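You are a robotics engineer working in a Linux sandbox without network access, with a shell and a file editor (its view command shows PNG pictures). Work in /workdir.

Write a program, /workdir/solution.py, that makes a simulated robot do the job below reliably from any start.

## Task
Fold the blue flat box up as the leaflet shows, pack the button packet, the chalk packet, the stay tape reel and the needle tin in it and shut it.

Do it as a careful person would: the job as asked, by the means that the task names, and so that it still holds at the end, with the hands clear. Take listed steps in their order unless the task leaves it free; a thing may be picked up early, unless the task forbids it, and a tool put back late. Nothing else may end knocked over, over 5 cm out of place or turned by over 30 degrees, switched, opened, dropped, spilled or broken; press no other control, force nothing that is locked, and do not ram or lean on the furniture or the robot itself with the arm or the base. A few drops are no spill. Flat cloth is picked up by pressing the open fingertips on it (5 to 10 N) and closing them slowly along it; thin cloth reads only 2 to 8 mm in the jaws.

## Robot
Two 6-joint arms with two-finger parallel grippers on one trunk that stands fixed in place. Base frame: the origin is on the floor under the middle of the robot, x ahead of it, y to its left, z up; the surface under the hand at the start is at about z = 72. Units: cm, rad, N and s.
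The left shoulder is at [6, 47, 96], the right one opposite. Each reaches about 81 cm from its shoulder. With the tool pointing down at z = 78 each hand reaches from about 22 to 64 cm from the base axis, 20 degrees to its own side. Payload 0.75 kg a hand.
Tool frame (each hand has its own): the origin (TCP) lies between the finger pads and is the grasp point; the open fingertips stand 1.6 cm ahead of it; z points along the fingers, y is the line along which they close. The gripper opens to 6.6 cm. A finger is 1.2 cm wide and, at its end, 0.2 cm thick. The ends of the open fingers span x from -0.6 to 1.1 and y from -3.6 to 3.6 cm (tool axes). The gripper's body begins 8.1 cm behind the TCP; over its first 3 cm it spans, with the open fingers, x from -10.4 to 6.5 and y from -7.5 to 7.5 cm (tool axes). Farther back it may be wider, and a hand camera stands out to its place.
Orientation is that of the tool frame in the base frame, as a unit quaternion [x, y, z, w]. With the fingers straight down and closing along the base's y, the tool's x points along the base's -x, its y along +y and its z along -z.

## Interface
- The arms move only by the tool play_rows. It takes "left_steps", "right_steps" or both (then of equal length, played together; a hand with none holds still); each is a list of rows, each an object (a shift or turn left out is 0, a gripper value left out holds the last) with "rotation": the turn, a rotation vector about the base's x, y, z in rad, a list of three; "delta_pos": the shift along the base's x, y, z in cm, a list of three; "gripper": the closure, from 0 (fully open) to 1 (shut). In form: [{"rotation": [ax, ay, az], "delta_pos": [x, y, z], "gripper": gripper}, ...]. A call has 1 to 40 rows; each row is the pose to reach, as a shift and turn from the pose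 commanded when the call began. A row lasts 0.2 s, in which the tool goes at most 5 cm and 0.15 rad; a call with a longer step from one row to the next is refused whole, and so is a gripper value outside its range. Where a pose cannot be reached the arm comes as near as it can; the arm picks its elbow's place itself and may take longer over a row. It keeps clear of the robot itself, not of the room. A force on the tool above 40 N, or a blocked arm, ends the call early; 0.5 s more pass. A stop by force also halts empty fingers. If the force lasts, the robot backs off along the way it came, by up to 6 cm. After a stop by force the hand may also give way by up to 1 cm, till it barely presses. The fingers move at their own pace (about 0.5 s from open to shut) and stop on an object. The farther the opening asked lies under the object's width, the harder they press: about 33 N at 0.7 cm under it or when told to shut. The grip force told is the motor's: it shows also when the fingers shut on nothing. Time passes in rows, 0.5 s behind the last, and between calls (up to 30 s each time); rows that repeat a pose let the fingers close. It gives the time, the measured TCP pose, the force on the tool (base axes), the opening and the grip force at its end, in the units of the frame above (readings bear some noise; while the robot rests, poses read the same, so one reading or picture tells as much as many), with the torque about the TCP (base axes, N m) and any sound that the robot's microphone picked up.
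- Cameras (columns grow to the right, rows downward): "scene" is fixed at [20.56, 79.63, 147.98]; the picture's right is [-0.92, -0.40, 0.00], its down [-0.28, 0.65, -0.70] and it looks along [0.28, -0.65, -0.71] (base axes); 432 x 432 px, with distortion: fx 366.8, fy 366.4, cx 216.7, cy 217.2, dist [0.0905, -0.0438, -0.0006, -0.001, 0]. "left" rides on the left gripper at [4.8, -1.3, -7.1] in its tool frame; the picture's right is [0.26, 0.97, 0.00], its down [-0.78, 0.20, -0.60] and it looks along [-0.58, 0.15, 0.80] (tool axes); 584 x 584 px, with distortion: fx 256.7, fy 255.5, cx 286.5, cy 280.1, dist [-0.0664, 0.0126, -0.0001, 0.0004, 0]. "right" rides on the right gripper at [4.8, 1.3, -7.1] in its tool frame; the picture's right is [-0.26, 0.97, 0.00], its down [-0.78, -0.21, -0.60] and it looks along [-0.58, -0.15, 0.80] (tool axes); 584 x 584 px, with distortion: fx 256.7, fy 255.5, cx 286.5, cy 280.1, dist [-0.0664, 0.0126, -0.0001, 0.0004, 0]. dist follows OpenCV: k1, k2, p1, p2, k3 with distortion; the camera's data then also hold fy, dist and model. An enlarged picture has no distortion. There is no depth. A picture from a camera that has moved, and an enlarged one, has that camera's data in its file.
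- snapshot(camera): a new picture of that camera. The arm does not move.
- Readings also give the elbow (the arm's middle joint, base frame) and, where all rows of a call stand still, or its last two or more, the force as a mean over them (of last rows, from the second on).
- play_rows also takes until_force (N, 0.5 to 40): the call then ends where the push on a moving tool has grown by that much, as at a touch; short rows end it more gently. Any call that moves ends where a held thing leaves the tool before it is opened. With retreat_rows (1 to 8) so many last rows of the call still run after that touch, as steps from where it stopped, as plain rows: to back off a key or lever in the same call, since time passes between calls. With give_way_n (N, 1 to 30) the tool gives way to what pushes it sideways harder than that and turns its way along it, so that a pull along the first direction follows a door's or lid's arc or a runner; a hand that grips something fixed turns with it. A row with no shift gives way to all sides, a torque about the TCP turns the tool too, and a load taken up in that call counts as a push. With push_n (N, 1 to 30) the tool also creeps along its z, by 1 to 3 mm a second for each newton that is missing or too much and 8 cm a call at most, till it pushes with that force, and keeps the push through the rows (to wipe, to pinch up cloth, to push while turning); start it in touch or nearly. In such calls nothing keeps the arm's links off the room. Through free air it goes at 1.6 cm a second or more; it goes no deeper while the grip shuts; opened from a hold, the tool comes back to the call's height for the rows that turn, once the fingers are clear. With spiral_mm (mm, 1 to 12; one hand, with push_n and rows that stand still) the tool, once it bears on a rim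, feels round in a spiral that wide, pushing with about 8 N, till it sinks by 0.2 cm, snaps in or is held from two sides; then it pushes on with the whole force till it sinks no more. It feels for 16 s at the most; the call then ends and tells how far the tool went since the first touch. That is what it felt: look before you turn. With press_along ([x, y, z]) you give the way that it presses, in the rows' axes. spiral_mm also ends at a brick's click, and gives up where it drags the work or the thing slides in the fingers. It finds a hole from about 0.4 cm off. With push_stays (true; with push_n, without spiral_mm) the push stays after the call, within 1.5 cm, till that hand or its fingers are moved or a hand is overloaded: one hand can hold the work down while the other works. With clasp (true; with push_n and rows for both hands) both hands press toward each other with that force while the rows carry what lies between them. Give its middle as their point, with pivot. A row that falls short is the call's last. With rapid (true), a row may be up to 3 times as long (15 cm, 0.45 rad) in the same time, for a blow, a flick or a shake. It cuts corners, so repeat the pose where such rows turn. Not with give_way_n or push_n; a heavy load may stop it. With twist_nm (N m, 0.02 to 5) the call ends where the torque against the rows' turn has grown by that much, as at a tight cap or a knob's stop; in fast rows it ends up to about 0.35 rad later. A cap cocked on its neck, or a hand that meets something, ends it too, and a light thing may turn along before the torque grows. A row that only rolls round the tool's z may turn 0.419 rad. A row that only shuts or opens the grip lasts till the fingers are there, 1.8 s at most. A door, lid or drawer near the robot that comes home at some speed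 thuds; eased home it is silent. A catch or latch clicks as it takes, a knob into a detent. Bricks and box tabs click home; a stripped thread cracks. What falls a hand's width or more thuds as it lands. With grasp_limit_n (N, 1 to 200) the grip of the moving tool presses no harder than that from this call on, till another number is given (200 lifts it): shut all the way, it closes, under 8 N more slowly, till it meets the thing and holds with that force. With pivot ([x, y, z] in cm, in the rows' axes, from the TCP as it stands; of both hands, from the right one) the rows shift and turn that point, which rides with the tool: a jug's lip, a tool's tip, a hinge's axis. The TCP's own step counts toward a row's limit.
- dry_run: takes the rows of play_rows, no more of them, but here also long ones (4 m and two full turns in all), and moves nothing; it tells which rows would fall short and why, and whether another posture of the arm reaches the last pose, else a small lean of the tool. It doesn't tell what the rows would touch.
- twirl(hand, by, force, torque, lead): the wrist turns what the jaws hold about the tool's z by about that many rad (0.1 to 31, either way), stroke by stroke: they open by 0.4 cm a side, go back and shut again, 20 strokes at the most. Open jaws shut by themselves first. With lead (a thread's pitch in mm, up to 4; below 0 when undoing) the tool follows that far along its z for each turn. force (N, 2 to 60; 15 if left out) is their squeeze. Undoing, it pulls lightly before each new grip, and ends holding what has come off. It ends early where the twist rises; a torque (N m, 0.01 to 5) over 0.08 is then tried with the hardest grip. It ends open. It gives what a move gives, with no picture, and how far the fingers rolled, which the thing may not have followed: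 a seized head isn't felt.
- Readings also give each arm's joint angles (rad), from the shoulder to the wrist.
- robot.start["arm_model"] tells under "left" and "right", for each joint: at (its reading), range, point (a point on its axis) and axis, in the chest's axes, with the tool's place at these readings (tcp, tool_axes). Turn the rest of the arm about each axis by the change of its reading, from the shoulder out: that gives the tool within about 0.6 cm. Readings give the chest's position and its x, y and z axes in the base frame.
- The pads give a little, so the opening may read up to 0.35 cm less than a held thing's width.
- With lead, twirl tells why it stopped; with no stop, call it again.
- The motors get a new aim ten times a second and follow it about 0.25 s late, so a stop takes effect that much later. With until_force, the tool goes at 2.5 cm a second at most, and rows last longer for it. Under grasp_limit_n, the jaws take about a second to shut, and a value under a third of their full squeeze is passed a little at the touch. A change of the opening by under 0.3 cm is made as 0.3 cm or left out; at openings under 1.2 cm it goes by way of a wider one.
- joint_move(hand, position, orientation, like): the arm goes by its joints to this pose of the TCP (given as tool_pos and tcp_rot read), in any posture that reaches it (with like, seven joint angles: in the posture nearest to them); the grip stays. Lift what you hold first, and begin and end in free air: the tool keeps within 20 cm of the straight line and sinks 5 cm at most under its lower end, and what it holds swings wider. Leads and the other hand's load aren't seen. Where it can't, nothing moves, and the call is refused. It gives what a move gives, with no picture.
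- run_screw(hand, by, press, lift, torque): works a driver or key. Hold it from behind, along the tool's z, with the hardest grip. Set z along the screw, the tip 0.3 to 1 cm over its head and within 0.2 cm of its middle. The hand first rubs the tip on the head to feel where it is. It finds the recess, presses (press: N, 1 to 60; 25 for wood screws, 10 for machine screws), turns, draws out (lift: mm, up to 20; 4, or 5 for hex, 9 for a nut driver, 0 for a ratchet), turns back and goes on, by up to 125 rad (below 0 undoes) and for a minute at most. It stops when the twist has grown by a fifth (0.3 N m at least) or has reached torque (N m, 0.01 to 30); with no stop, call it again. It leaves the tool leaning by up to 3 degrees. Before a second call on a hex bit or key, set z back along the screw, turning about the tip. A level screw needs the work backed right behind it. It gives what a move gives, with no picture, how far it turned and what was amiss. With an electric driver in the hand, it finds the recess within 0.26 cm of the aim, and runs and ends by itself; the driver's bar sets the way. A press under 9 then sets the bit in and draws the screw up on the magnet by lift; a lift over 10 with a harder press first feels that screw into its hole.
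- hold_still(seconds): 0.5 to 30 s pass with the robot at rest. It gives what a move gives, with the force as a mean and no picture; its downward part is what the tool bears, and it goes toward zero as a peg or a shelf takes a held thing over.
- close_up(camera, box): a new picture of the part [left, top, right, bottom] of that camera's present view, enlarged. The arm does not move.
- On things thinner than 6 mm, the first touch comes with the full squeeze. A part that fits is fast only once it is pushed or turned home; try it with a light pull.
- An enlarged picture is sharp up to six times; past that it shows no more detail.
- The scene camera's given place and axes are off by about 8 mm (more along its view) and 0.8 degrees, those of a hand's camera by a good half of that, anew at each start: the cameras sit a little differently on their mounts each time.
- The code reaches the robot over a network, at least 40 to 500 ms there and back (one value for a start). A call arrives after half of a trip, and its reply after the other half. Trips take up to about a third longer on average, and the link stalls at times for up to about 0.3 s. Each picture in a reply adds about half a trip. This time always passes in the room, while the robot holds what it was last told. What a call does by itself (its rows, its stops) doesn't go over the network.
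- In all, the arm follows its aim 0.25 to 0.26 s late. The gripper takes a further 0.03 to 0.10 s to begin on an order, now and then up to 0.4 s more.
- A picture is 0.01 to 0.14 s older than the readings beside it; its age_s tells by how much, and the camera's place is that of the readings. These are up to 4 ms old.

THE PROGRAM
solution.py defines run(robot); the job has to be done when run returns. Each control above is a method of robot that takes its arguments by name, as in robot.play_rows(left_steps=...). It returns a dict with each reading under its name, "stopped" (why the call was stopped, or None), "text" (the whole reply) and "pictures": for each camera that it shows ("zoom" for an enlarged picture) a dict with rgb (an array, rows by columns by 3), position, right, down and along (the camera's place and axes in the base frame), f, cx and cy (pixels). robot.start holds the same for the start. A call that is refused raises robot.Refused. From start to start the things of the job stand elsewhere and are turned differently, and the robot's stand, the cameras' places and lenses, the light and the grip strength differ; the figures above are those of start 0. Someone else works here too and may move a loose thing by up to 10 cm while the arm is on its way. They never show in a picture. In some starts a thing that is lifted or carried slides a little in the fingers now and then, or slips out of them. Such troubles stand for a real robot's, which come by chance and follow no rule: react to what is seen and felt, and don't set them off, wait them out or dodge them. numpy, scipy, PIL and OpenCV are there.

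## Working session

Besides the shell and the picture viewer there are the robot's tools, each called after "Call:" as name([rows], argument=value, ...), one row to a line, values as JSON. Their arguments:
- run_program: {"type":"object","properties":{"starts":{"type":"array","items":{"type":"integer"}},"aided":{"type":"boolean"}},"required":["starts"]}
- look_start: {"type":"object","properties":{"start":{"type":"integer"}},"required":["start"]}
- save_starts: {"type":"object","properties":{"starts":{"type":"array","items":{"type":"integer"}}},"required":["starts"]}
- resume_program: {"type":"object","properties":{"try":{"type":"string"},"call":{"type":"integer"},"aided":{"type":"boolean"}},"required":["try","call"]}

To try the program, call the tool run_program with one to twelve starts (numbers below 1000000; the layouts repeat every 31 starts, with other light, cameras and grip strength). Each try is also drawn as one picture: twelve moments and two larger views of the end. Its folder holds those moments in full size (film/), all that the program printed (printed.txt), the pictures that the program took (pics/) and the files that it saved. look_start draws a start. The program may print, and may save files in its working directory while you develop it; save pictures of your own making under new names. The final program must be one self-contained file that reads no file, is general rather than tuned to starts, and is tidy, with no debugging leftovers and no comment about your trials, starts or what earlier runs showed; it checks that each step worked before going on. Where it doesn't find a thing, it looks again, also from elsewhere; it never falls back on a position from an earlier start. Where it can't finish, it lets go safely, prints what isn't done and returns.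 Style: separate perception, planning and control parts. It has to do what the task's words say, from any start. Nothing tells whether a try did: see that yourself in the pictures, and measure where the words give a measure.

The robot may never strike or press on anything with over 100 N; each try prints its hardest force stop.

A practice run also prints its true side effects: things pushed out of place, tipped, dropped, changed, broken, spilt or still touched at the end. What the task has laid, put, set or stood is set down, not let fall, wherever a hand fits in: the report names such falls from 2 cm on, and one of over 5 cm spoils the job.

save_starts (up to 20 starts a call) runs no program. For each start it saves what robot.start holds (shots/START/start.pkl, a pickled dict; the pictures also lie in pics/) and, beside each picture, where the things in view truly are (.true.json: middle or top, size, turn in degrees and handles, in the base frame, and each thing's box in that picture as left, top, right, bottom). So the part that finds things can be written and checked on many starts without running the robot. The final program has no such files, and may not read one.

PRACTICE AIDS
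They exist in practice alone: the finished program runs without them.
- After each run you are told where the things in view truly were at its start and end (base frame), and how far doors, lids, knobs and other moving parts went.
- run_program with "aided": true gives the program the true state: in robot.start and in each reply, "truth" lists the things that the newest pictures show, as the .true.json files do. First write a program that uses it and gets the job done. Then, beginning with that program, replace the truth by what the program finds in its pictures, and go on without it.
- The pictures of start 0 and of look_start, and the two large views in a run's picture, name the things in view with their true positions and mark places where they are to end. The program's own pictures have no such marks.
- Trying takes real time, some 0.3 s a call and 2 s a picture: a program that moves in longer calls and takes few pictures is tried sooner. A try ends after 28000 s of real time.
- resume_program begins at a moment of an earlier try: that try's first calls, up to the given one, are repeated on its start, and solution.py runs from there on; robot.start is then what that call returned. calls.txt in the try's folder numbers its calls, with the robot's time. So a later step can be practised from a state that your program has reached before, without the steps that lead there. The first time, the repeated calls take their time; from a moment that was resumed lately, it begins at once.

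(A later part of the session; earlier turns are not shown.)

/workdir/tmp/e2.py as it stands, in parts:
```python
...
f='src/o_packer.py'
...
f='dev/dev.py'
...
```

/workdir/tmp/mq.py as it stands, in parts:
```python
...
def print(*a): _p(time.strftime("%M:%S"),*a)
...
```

Call:
run_program(starts=[96,97])

```text
start 96: the program ran to its end; ended at 1490 s after 794 calls; force stops 0; side effects: none; picture: runs/084_start96/film.png
truly, at the start (base frame, cm): blue flat box middle [40.1, 34.4, 72.1], turned 31.0 degrees; button packet middle [39.2, -2.7, 73.6], turned -127.0 degrees; blue flat box inside top [40.0, 34.6, 72.3], turned 31.0 degrees; chalk packet middle [40.8, -14.7, 73.6], turned -127.0 degrees; stay tape reel middle [34.0, -9.5, 73.6], turned -127.0 degrees; needle tin middle [46.0, -7.9, 73.6], turned -127.0 degrees; trimmings board middle [40.0, -8.7, 72.4], turned -127.0 degrees; blue flat box front wall middle [45.2, 26.1, 72.1], turned to -0.0 degrees (shut 90.0, open 0.0); blue flat box wall top middle [46.6, 23.8, 72.1], turned to -0.0 degrees (shut 90.0, open 0.0); blue flat box inner wall middle [48.0, 21.6, 72.1], turned to 0.0 degrees (shut 90.0, open 0.0); blue flat box left front ear middle [35.5, 19.9, 72.1], turned to -0.0 degrees (shut 90.0, open 0.0); blue flat box left side middle [30.3, 28.4, 72.1], turned to 0.0 degrees (shut 90.0, open 0.0); blue flat box right front ear middle [55.1, 31.9, 72.1], turned to -0.0 degrees (shut 90.0, open 0.0); blue flat box right side middle [49.9, 40.5, 72.1], turned to 0.0 degrees (shut 90.0, open 0.0); blue flat box back wall middle [35.0, 42.8, 72.1], turned to -0.0 degrees (shut 90.0, open 0.0); blue flat box left back ear middle [25.2, 36.7, 72.1], turned to 0.0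 degrees (shut 90.0, open 0.0)
truly, at the end (base frame, cm): blue flat box middle [30.7, 10.6, 72.1], turned -3.0 degrees; button packet middle [27.1, 14.2, 73.1], turned -3.0 degrees; blue flat box inside top [30.7, 10.8, 72.3], turned -3.0 degrees; work basket middle [54.5, -38.0, 76.5], turned 0.0 degrees; beige shorts middle [56.6, -37.4, 75.7], its own corners (two of the hem, then the upper outer ends) [[57.6, -32.8, 72.5], [44.6, -33.7, 72.5], [44.8, -44.2, 73.0], [59.6, -46.7, 72.6]], the middle of its top edge [49.0, -39.4, 72.5], 18% lying open; blue flat box left back ear middle [24.6, 18.1, 74.5], turned to 89.4 degrees (shut 90.0, open 0.0); blue flat box back wall middle [31.1, 18.1, 74.5], turned to 87.2 degrees (shut 90.0, open 0.0)
truly, parts that move: blue flat box front wall turns from 90 (shut) to 0 (open) degrees: -0 at the start, -0 to 90.5 on the way, 89.4 at the end; blue flat box wall top turns from 90 (shut) to 0 (open) degrees: -0 at the start, -0 to 97.8 on the way, 88.3 at the end; blue flat box inner wall turns from 90 (shut) to 0 (open) degrees: 0 at the start, -0.1 to 107.9 on the way, 90.9 at the end; blue flat box left front ear turns from 90 (shut) to 0 (open) degrees: -0 at the start, -8.9 to 151 on the way, 89.6 at the end; blue flat box left side turns from 90 (shut) to 0 (open) degrees: 0 at the start, 0 to 140.4 on the way, 89.2 at the end; blue flat box right front ear turns from 90 (shut) to 0 (open) degrees: -0 at the start, -9.9 to 152.7 on the way, 89.6 at the end; blue flat box right side turns from 90 (shut) to 0 (open) degrees: 0 at the start, 0 to 140.9 on the way, 89.2 at the end; blue flat box back wall turns from 90 (shut) to 0 (open) degrees: -0 at the start, -1.4 to 90.5 on the way, 87.2 at the end
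The box is folded, packed and shut.

start 97: the program ran to its end; ended at 2886 s after 1447 calls; force stops 1, the hardest at 42 N; side effects: none; picture: runs/084_start97/film.png
truly, at the start (base frame, cm): blue flat box middle [34.9, 21.0, 72.1], turned 29.0 degrees; button packet middle [26.9, -7.4, 73.6], turned -75.0 degrees; blue flat box inside top [34.9, 21.1, 72.3], turned 29.0 degrees; chalk packet middle [37.4, -13.4, 73.6], turned -75.0 degrees; stay tape reel middle [29.2, -15.7, 73.6], turned -75.0 degrees; needle tin middle [35.2, -5.1, 73.6], turned -75.0 degrees; trimmings board middle [32.2, -10.4, 72.4], turned -75.0 degrees; blue flat box front wall middle [39.7, 12.4, 72.1], turned to -0.0 degrees (shut 90.0, open 0.0); blue flat box wall top middle [41.0, 10.1, 72.1], turned to -0.0 degrees (shut 90.0, open 0.0); blue flat box right side middle [45.0, 26.6, 72.1], turned to 0.0 degrees (shut 90.0, open 0.0); blue flat box back wall middle [30.2, 29.5, 72.1], turned to -0.0 degrees (shut 90.0, open 0.0); blue flat box left side middle [24.9, 15.3, 72.1], turned to 0.0 degrees (shut 90.0, open 0.0); blue flat box inner wall middle [42.3, 7.8, 72.1], turned to 0.0 degrees (shut 90.0, open 0.0); blue flat box right front ear middle [49.9, 17.9, 72.1], turned to -0.0 degrees (shut 90.0, open 0.0); blue flat box left front ear middle [29.8, 6.6, 72.1], turned to -0.0 degrees (shut 90.0, open 0.0); blue flat box right back ear middle [40.2, 35.1, 72.1], turned to 0.0 degrees (shut 90.0, open 0.0)
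truly, at the end (base frame, cm): blue flat box middle [32.9, 4.4, 72.1], turned 6.0 degrees; button packet middle [28.5, 7.3, 73.1], turned -86.0 degrees; blue flat box inside top [32.8, 4.6, 72.3], turned 6.0 degrees; chalk packet middle [37.2, 2.5, 73.1], turned -84.0 degrees; stay tape reel middle [28.9, 1.8, 73.1], turned -73.0 degrees; needle tin middle [36.9, 8.1, 73.1], turned -73.0 degrees; blue flat box lid flap middle [32.3, 9.5, 89.4], turned to 71.8 degrees (shut 90.0, open 0.0); blue flat box left lid wing middle [23.5, 10.4, 82.5], turned to 90.7 degrees (shut 90.0, open 0.0); blue flat box lid middle [32.0, 13.0, 82.6], turned to 51.4 degrees (shut 90.0, open 0.0); blue flat box wall top middle [33.5, -2.7, 76.9], turned to 86.1 degrees (shut 90.0, open 0.0); blue flat box left side middle [23.7, 3.5, 74.5], turned to 89.6 degrees (shut 90.0, open 0.0); blue flat box left front ear middle [27.3, -3.3, 74.5], turned to 89.6 degrees (shut 90.0, open 0.0); blue flat box left back ear middle [25.7, 10.8, 74.5], turned to 90.0 degrees (shut 90.0, open 0.0); blue flat box inner wall middle [33.5, -2.3, 74.6], turned to 93.0 degrees (shut 90.0, open 0.0); blue flat box front wall middle [33.6, -3.0, 74.5], turned to 89.4 degrees (shut 90.0, open 0.0); blue flat box right lid wing middle [42.4, 13.7, 82.8], turned to 9.4 degrees (shut 90.0, open 0.0)
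truly, parts that move: blue flat box front wall turns from 90 (shut) to 0 (open) degrees: -0 at the start, -0 to 91.7 on the way, 89.4 at the end; blue flat box wall top turns from 90 (shut) to 0 (open) degrees: -0 at the start, -0 to 97.3 on the way, 86.1 at the end; blue flat box right side turns from 90 (shut) to 0 (open) degrees: 0 at the start, 0 to 140.5 on the way, 89 at the end; blue flat box back wall turns from 90 (shut) to 0 (open) degrees: -0 at the start, -1.3 to 91.1 on the way, 52.1 at the end; blue flat box left side turns from 90 (shut) to 0 (open) degrees: 0 at the start, 0 to 139.2 on the way, 89.6 at the end; blue flat box inner wall turns from 90 (shut) to 0 (open) degrees: 0 at the start, -5.3 to 107.2 on the way, 93 at the end; blue flat box right front ear turns from 90 (shut) to 0 (open) degrees: -0 at the start, -8.9 to 151.4 on the way, 89.6 at the end; blue flat box left front ear turns from 90 (shut) to 0 (open) degrees: -0 at the start, -6.7 to 144.8 on the way, 89.6 at the end
Stopped, because the lid would not stay down.
Not done: shutting the lid flush.
```

```bash
cd /workdir; ls runs/084_start97 runs/084_start97/pics | head -20; ls runs/084_start97/pics | wc -l; head -5 runs/084_start97/calls.txt | cut -c1-250; sed -n '600,604p' runs/084_start97/calls.txt | cut -c1-250
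```

```text
runs/084_start97:
calls.txt
film
film.png
pics
printed.txt
solution.py

runs/084_start97/pics:
000_left.json
000_left.png
000_right.json
000_right.png
000_scene.json
000_scene.png
003_scene.json
003_scene.png
004_left.json
004_left.png
006_left.json
492
1 1.9 s joint_move
2 3.8 s joint_move
3 4.0 s snapshot
4 4.2 s snapshot
5 7.0 s joint_move
600 1130.6 s snapshot
601 1132.7 s play_rows
602 1133.9 s play_rows
603 1134.9 s play_rows
604 1136.0 s play_rows
```

View /workdir/runs/084_start97/film.png

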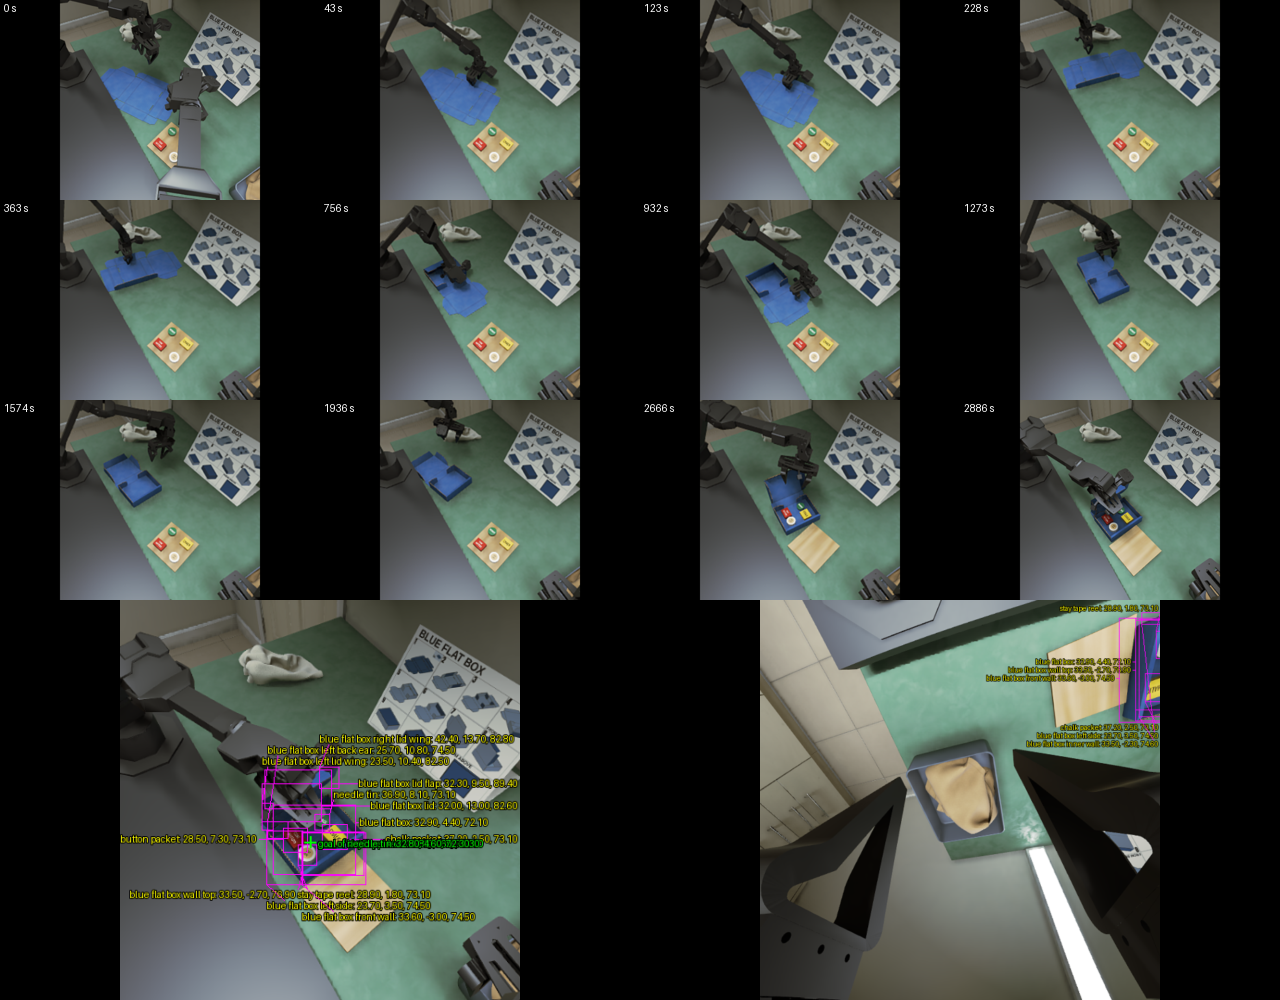

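View /workdir/runs/084_start96/film.png

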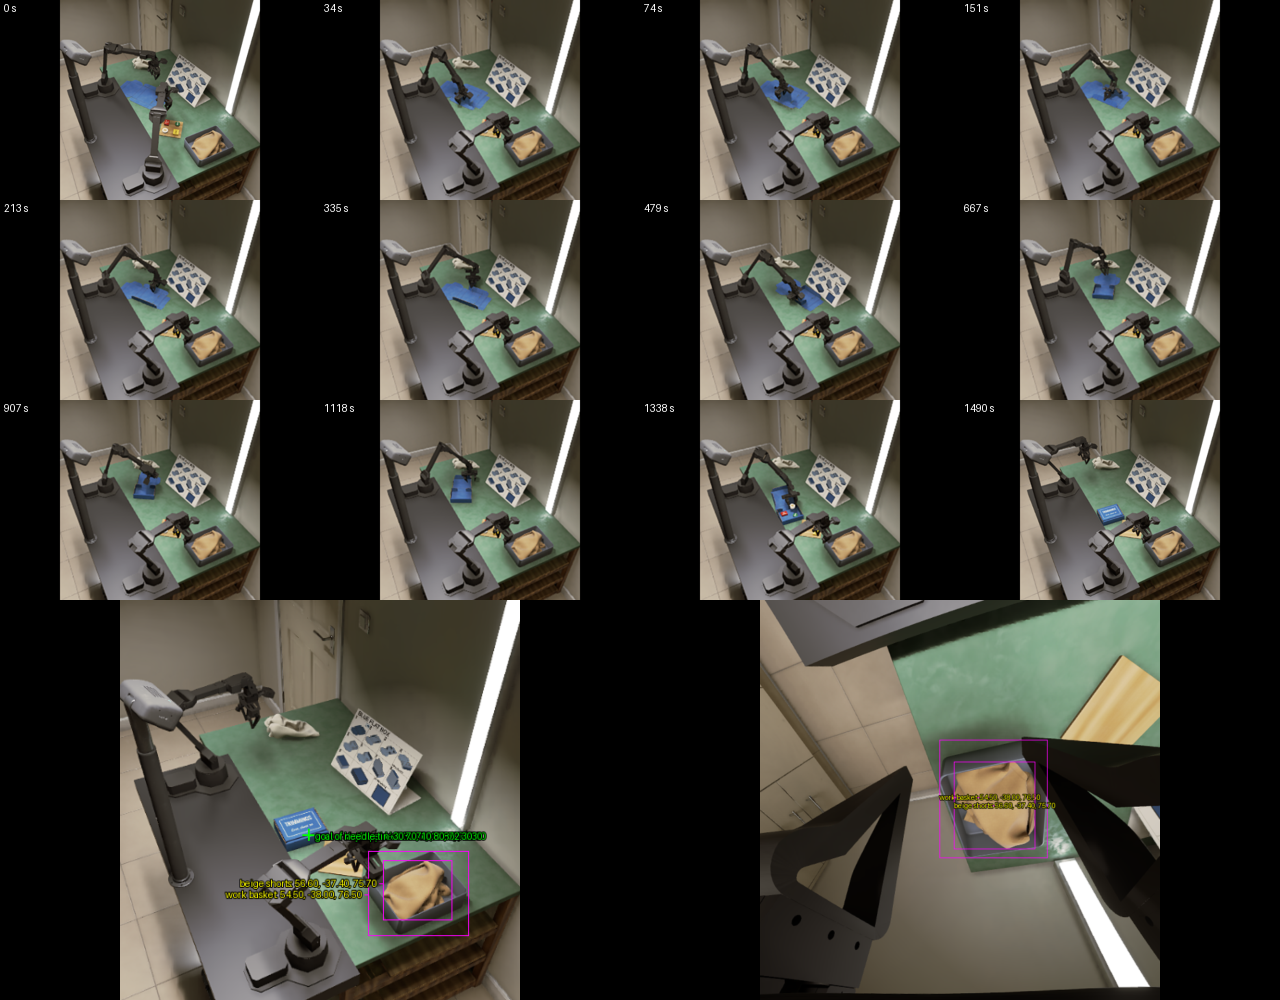

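```bash
cd /workdir; ls runs/084_start97/film; grep -n "hold_still" runs/084_start97/calls.txt | awk '{printf "%s@%s ", $1,$2}' | sed 's/[0-9]*://g'; echo; cat sheet.py | head -30; python3 - <<'EOF'
import cv2,glob,numpy as np
fs=sorted(glob.glob('/workdir/runs/084_start97/film/*'))
ims=[cv2.imread(f) for f in fs]
print([i.shape for i in ims][:2],[f.split('/')[-1] for f in fs])
sel=[cv2.resize(i[i.shape[0]//8:i.shape[0]*3//4,i.shape[1]//16:i.shape[1]*11//16],(420,420),interpolation=cv2.INTER_CUBIC) for i in ims[6:12]]
cv2.imwrite('/workdir/tmp/s.png',np.vstack([np.hstack(sel[:3]),np.hstack(sel[3:])]))
EOF
```

```text
00_0s.png
01_43s.png
02_123s.png
03_228s.png
04_363s.png
05_756s.png
06_932s.png
07_1273s.png
08_1574s.png
09_1936s.png
10_2666s.png
11_2886s.png
62@94.0 100@181.1 241@430.0 262@478.2 283@527.1 304@574.3 325@623.5 365@699.6 521@956.7 540@1014.8 562@1075.8 613@1154.9 632@1209.7 700@1330.0 718@1384.4 753@1472.0 790@1557.7 830@1650.0 870@1741.5 910@1832.6 951@1923.8 1033@2118.9 1062@2183.1 1085@2233.5 1108@2282.7 
#!/usr/bin/env python3
"""sheet.py [run-substring] [pattern...] : contact sheet of the pictures of the last (or given) run -> tmp/s.png"""
import sys,glob,os,argparse
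from PIL import Image,ImageDraw
ap=argparse.ArgumentParser(); ap.add_argument('-r',default=''); ap.add_argument('-c',type=int,default=3); ap.add_argument('-s',type=int,default=440); ap.add_argument('-o',default='tmp/s.png'); ap.add_argument('-g',type=float,default=1.0); ap.add_argument('-q',action='store_true'); ap.add_argument('pat',nargs='*')
a=ap.parse_args()
d=sorted([x for x in glob.glob('/workdir/runs/*') if a.r in os.path.basename(x)],key=lambda x:int(os.path.basename(x).split('_')[0]))[-1]
fs=[f for f in sorted(glob.glob(d+'/pics/*.png')) if not os.path.basename(f).startswith('000')]+sorted(glob.glob(d+'/v_*.png'))+sorted(glob.glob(d+'/v_*.jpg'))
if a.pat: fs=[f for f in fs if any(p in os.path.basename(f) for p in a.pat)]
if not a.q and os.path.exists(d+'/log.txt'): print(open(d+'/log.txt').read())
print(d,len(fs))
fs=fs[:a.c*(4000//a.s)]
if fs:
    n=len(fs); c=min(a.c,n); W=Image.new('RGB',(c*a.s,((n+c-1)//c)*a.s))
    for i,f in enumerate(fs):
        im=Image.open(f).convert('RGB').resize((a.s,a.s),Image.LANCZOS)
        if a.g!=1: im=im.point(lambda v:255*(v/255)**a.g)
        ImageDraw.Draw(im).text((3,3),os.path.basename(f)[:-4],fill=(255,255,0)); W.paste(im,((i%c)*a.s,(i//c)*a.s))
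    W.save('/workdir/'+a.o)
[(400, 640, 3), (400, 640, 3)] ['00_0s.png', '01_43s.png', '02_123s.png', '03_228s.png', '04_363s.png', '05_756s.png', '06_932s.png', '07_1273s.png', '08_1574s.png', '09_1936s.png', '10_2666s.png', '11_2886s.png']
```

View /workdir/tmp/s.png

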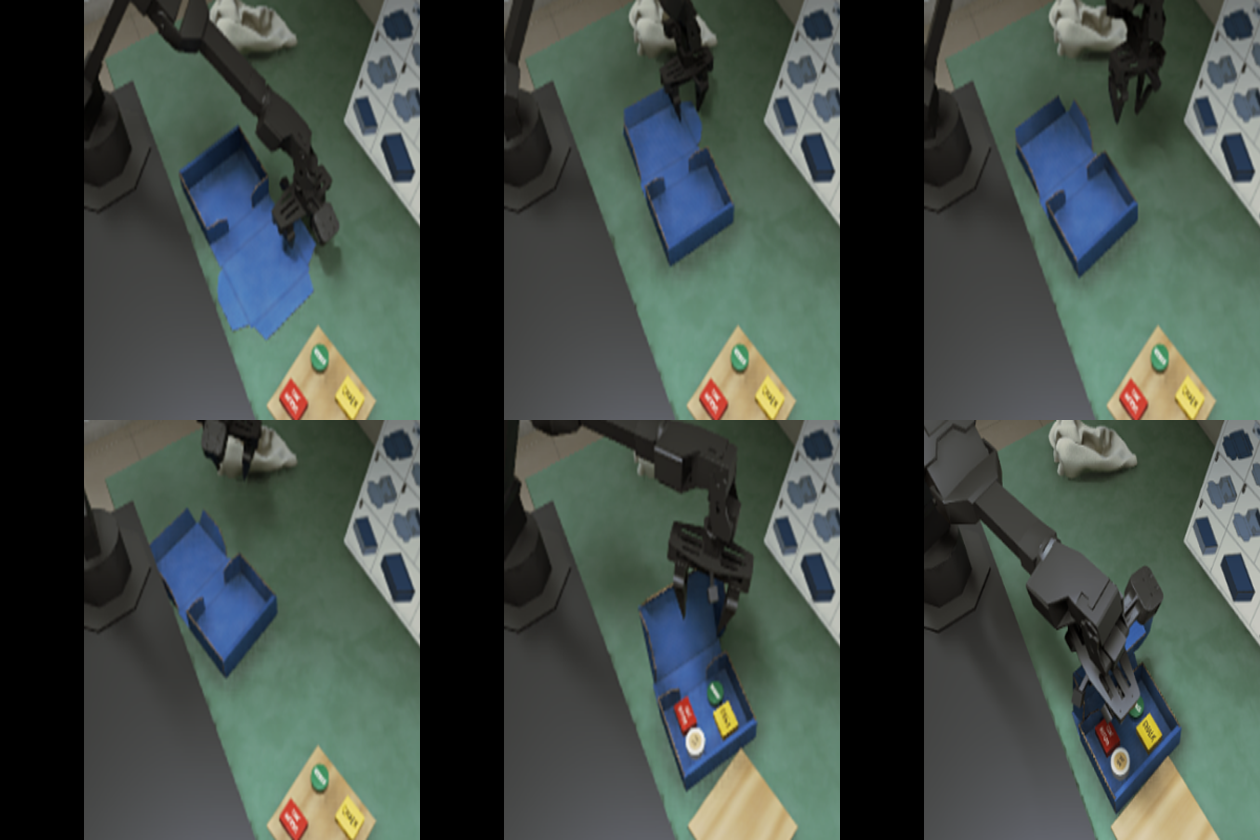

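```bash
cd /workdir; sed -n '680,792p' runs/084_start97/calls.txt | awk '{printf "%s:%s ", $1, substr($4,1,5)}'; echo; ls runs/084_start97/pics | grep png | awk -F_ '$1>=675 && $1<=800' | tr '\n' ' '; ./sheet.py -q -r 084_start97 -c 4 -s 330 $(ls runs/084_start97/pics | grep png | awk -F_ '$1>=686 && $1<=800' | head -16)
```

```text
680:joint 681:snaps 682:joint 683:snaps 684:joint 685:snaps 686:play_ 687:play_ 688:play_ 689:play_ 690:play_ 691:play_ 692:play_ 693:play_ 694:play_ 695:play_ 696:play_ 697:play_ 698:play_ 699:play_ 700:hold_ 701:play_ 702:play_ 703:play_ 704:play_ 705:joint 706:snaps 707:joint 708:snaps 709:joint 710:snaps 711:play_ 712:play_ 713:play_ 714:play_ 715:play_ 716:play_ 717:play_ 718:hold_ 719:play_ 720:play_ 721:play_ 722:play_ 723:joint 724:snaps 725:joint 726:snaps 727:joint 728:snaps 729:play_ 730:play_ 731:play_ 732:play_ 733:play_ 734:play_ 735:play_ 736:play_ 737:play_ 738:play_ 739:joint 740:snaps 741:joint 742:snaps 743:joint 744:snaps 745:play_ 746:play_ 747:play_ 748:play_ 749:play_ 750:play_ 751:play_ 752:play_ 753:hold_ 754:play_ 755:play_ 756:play_ 757:play_ 758:joint 759:snaps 760:joint 761:snaps 762:joint 763:snaps 764:play_ 765:play_ 766:play_ 767:play_ 768:play_ 769:play_ 770:play_ 771:play_ 772:play_ 773:play_ 774:joint 775:snaps 776:joint 777:snaps 778:joint 779:snaps 780:play_ 781:play_ 782:play_ 783:play_ 784:play_ 785:play_ 786:play_ 787:play_ 788:play_ 789:play_ 790:hold_ 791:play_ 792:play_ 
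675_left.png 677_left.png 679_left.png 695_left.png 697_left.png 699_left.png 711_left.png 713_left.png 715_left.png 738_left.png 740_left.png 742_left.png 763_left.png 765_left.png 768_left.png 782_left.png 784_left.png 786_left.png 799_left.png /workdir/runs/084_start97 16
```

View /workdir/tmp/s.png

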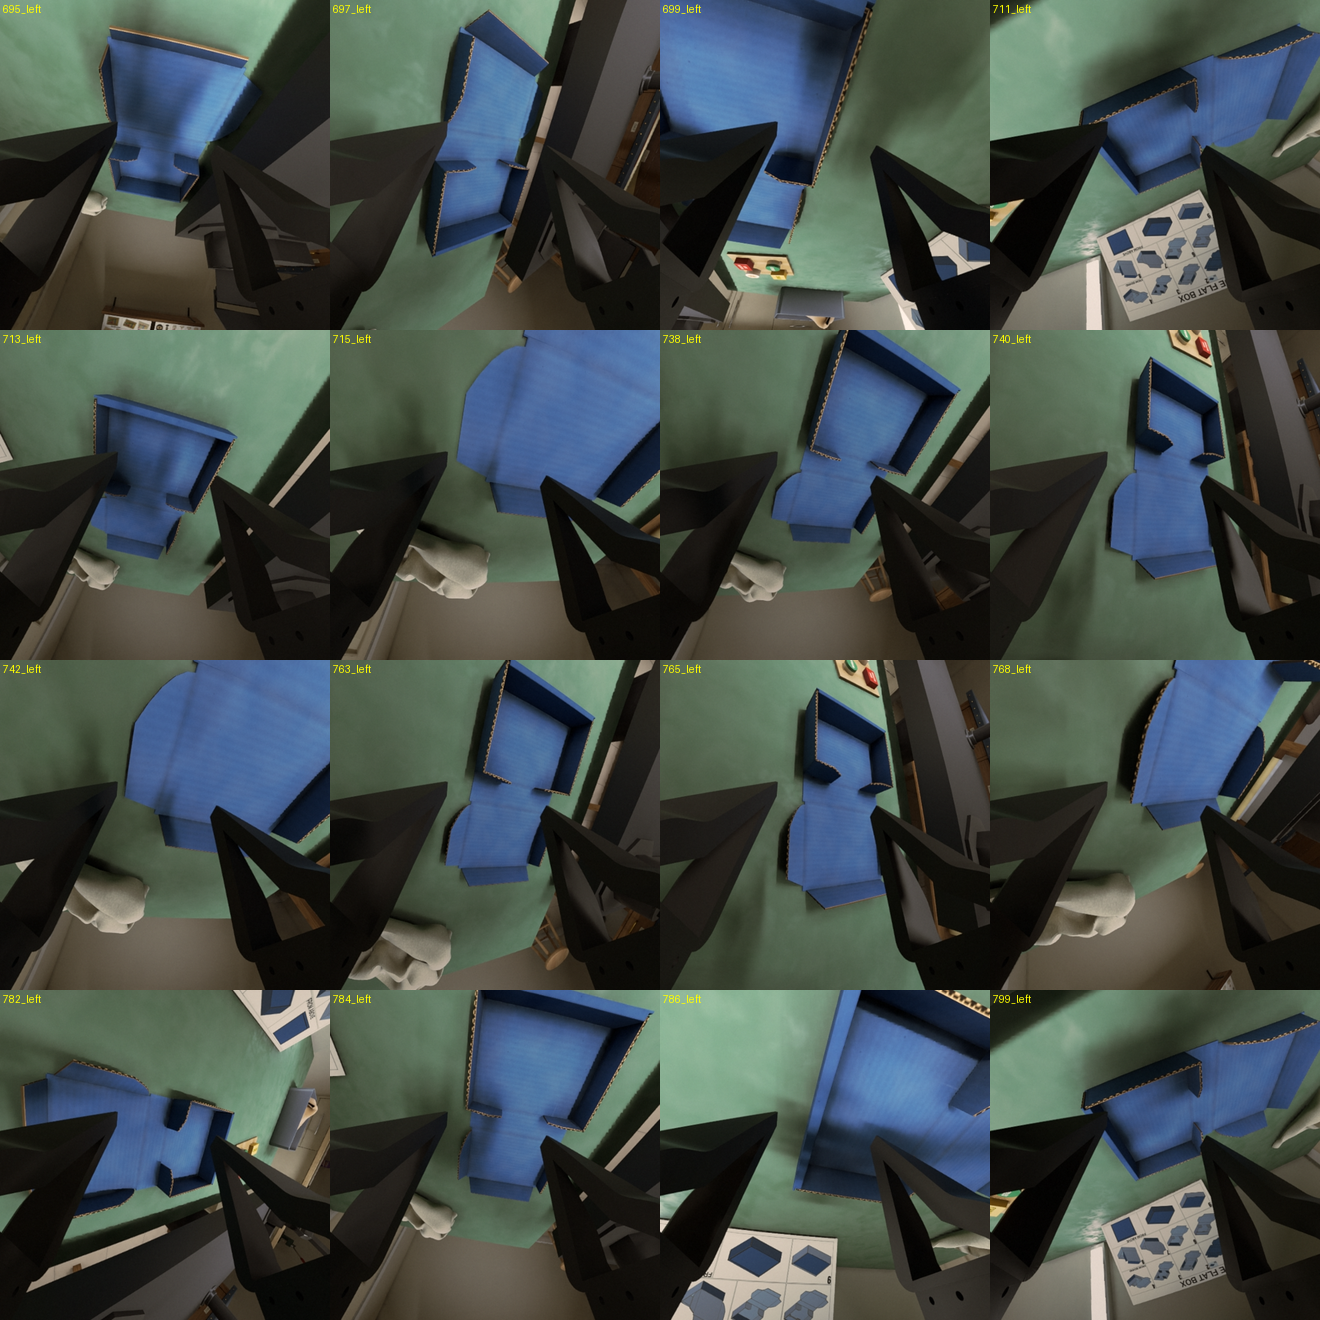

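```bash
cd /workdir; cat runs/084_start97/pics/782_left.json | head -c 900; echo; ./sheet.py -q -r 084_start97 -c 5 -s 280 $(ls runs/084_start97/pics | grep png | awk -F_ '$1>=799 && $1<=990' | head -25)
```

```text
{"position": [42.82, 49.58, 94.12], "right": [0.2106, -0.7641, 0.6098], "down": [-0.9497, -0.0121, 0.3128], "along": [-0.2317, -0.645, -0.7282], "f": 256.7, "cx": 286.5, "cy": 280.1, "fy": 255.5, "dist": [-0.0664, 0.0126, -0.0001, 0.0004, 0], "model": "radial", "age_s": 0.052}
/workdir/runs/084_start97 25
```

View /workdir/tmp/s.png

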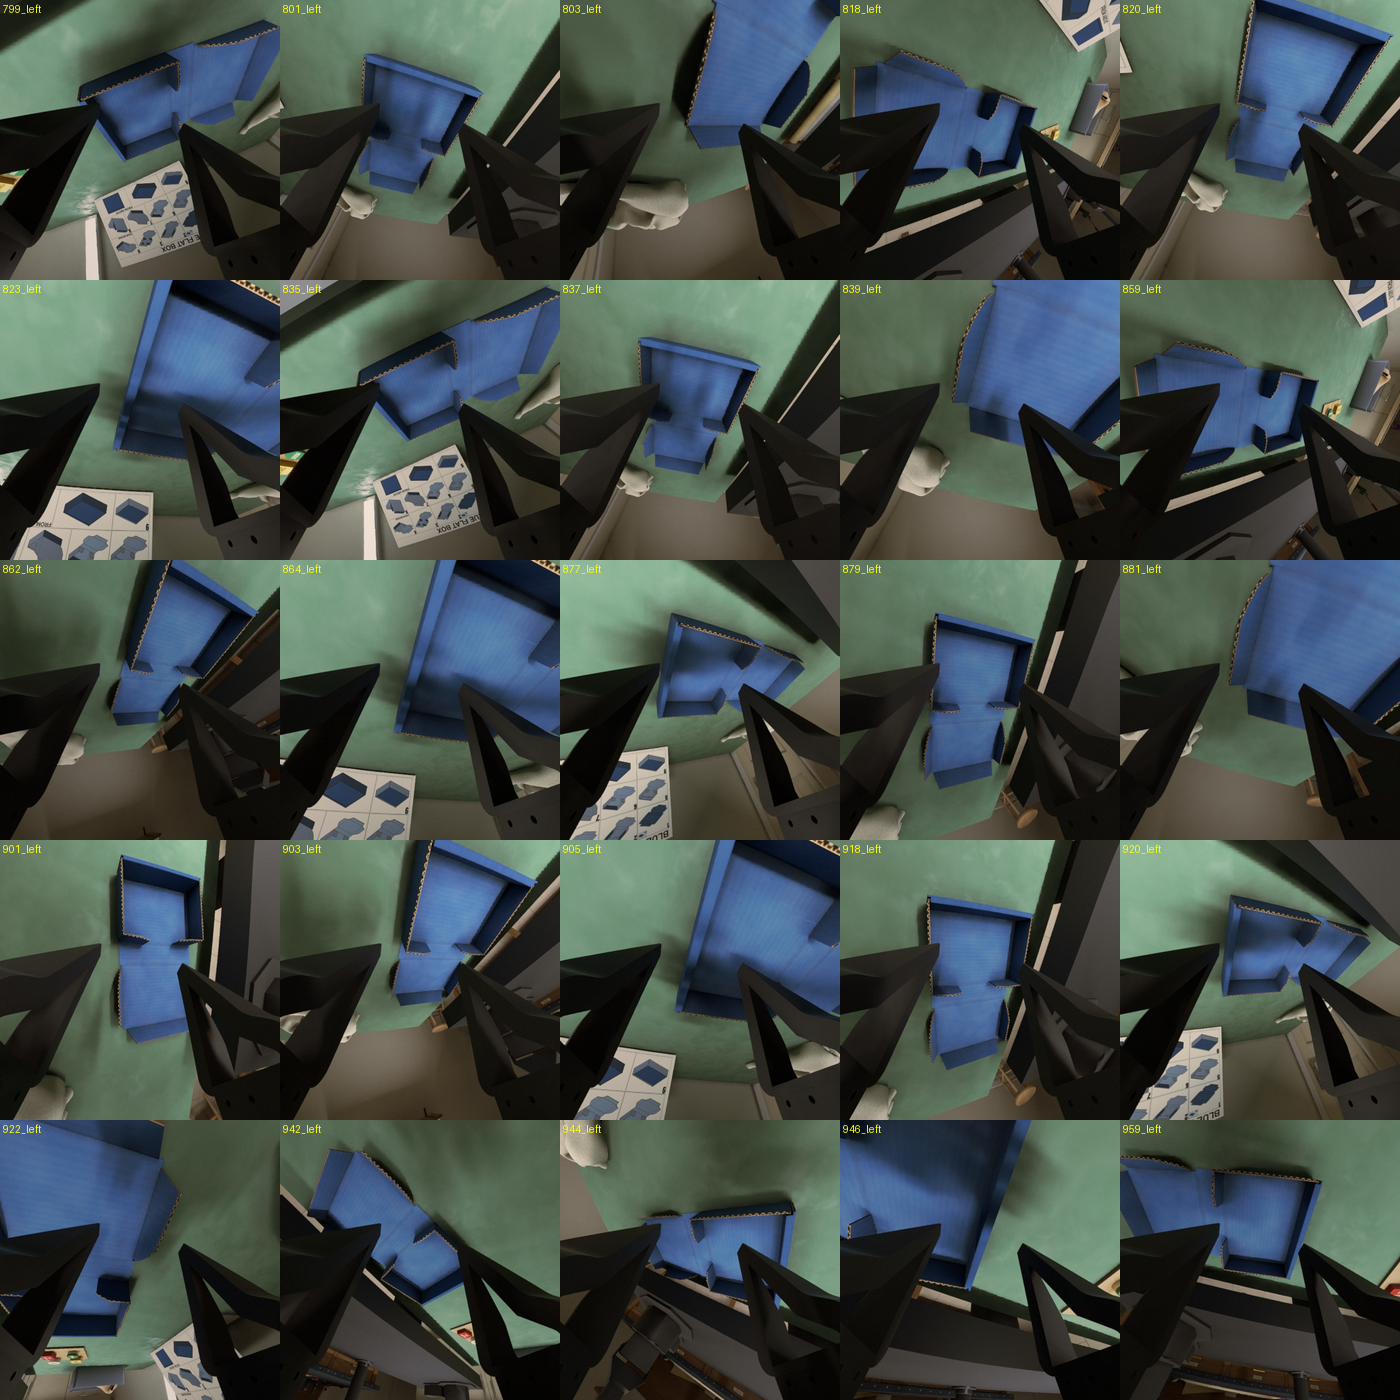

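```bash
cd /workdir; cat tmp/t.py | cut -c1-220; ls shots | tr '\n' ' '
```

```text
import zlib,pickle,glob,sys,types,json,time
exec(''.join(open(f).read() for f in sorted(glob.glob('/workdir/src/*.py'))))
np.set_printoptions(precision=2,suppress=True,linewidth=190)
def bench(run,name):
    r=(str(run).split('s')+['*'])[:2]
    f=glob.glob(f'/workdir/runs/{int(r[0]):03d}_start{r[1]}/ck_{name}_*.pk?')[0]; d=open(f,'rb').read(); d=pickle.loads(d if f[-1]=='l' else zlib.decompress(d)); B=Job(types.SimpleNamespace(start=d['start']))
    B.body.readings.update(d['readings']); t=B.tracker; t.errors=d['errors']; t.cov=d['cov']; t.carton=Carton(Pose(*d['carton'][0]),d['carton'][1]); B.room.__dict__.update(d['room']); B.extra=d['extra']; m=d.get('more')
    if m: B.tries=Counter(m['tries']); B.body.clicks=m['clicks']; B.board=Pose(*m['board']) if m['board'] else None
    for i,(a,b) in zip(B.items,(m or {}).get('items',[])): i.pose=a and Pose(*a); i.place=b and Pose(*b)
    return B
def shot(s):
    st=pickle.load(open(f'/workdir/shots/{s}/start.pkl','rb')); B=Job(types.SimpleNamespace(start=st)); T={}
    for f in glob.glob(f'/workdir/shots/{s}/pics/*.true.json'):
        d=json.load(open(f)); d=d if isinstance(d,list) else d.get('things',d)
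        for t in d: T[t['name']]=t
    b=T['blue flat box']; B.tracker.carton=Carton.on_table(*b['centre'][:2],b['yaw']); B.T=T
    B.room.learn(bare_table(B.tracker,[B.first['scene']]),B.carton); return B
def survey_pics(run):
    r=(str(run).split('s')+['*'])[:2]
    return [Picture(c,d,j) for c,j,d in pickle.load(open(glob.glob(f'/workdir/runs/{int(r[0]):03d}_start{r[1]}/pics.pkl')[0],'rb'))]
def truth(s):
    T={}
    for f in glob.glob(f'/workdir/shots/{s}/pics/*.true.json'):
        d=json.load(open(f)); d=d if isinstance(d,list) else d.get('things',d)
        for t in d: T[t['name']]=t
    return T
def topview(a): return np.ascontiguousarray(a[::-1,::-1].swapaxes(0,1)[::1,:])
def layout(s):
    B=shot(s); T=B.T; bd=T.get('trimmings board') or dict(centre=np.mean([T[n]['centre'] for n in('button packet','chalk packet')],0),yaw=T['chalk packet']['yaw']); P=Pose(bd['centre'],turn_deg(EZ,bd['yaw'])); e=B.room.e
    bare=bare_table(B.tracker,[B.first['scene']])|np.uint8((GRID_X>e)&(GRID_X<max(64,e+43))&(GRID_Y<50)&(GRID_Y>bd['centre'][1]-14))
    bare[covered_cells([P(rectangle(17,17))])>0]=0; B.room=Room(); B.room.learn(bare,B.carton); B.board=P; B.note_board(2.2); return B

def rdir(run):
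    r=(str(run).split('s')+['*'])[:2]; return glob.glob(f'/workdir/runs/{int(r[0]):03d}_start{r[1]}')[0]
def calls(run): return pickle.load(open(rdir(run)+'/calls.pkl','rb'))
def load_pic(f,cam,j):
    d=json.load(open(f[:-3]+'json')); d['rgb']=cv2.imread(f)[...,::-1].copy(); return Picture(cam,d,j)
def run_pics(run,lo,hi,B=None):
    "pictures of calls lo..hi (calls.txt numbering), fingers hidden if B is given"
    fs=[f for f in sorted(glob.glob(rdir(run)+'/pics/*.png'),key=lambda f:int(f.split('/')[-1].split('_')[0])) if not f.split('/')[-1].startswith('000')]; out=[]; R={}; k=0
    for n,(c,a,r) in enumerate(calls(run),1):
        R.update(r)
        if c in('snapshot','close_up'):
            if lo<=n<=hi:
                cam=a['camera']; p=load_pic(fs[k],cam,None if cam=='scene' else np.array(R[cam+'_joint angles'])[JOINTS]); p.n=n; p.file=fs[k]
                if cam!='scene':
                    p.opening=R[cam+'_grip_width']
                    if B: p.hide_fingers(B.tracker.mount(cam),p.opening,6)
                out.append(p)
            k+=1
    return out
def first_pics(run,B):
    o=[load_pic(rdir(run)+f'/pics/000_{c}.png',c,None if c=='scene' else B.first[c].joints) for c in('scene','left')]; o[1].hide_fingers(B.tracker.mount('left'),6.6,20); return o
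def draw(pic,tr,carton=None):
    im=pic.rgb.copy(); cam=tr.camera(pic)[0]; ch,pts,J,e=edge_evidence(pic,cam,carton or tr.carton,3)
    for uv,m in zip(pic.project(pts,cam),e): cv2.circle(im,tuple(int(v) for v in uv*16),24,(255,255,0) if abs(m)<2.5 else (255,0,0),-1,cv2.LINE_AA,4)
    return im
def sheet(ims,c=4,s=400):
    ims=[cv2.resize(np.uint8(i),(s,s),interpolation=cv2.INTER_AREA) for i in ims]; ims+=[ims[0]*0]*(-len(ims)%c)
    cv2.imwrite('/workdir/tmp/s.png',np.vstack([np.hstack(ims[i:i+c]) for i in range(0,len(ims),c)])[...,::-1])
RUNS=['70s62','70s67','79s68','79s72','80s63','80s71','80s74','80s79']
0 1 10 11 12 13 14 15 16 17 18 19 2 3 4 5 6 7 8 9 
```

Call:
save_starts(starts=[97])

```text
shots/97: start.pkl, pics/000_scene.true.json, pics/000_right.true.json, pics/000_left.true.json
```

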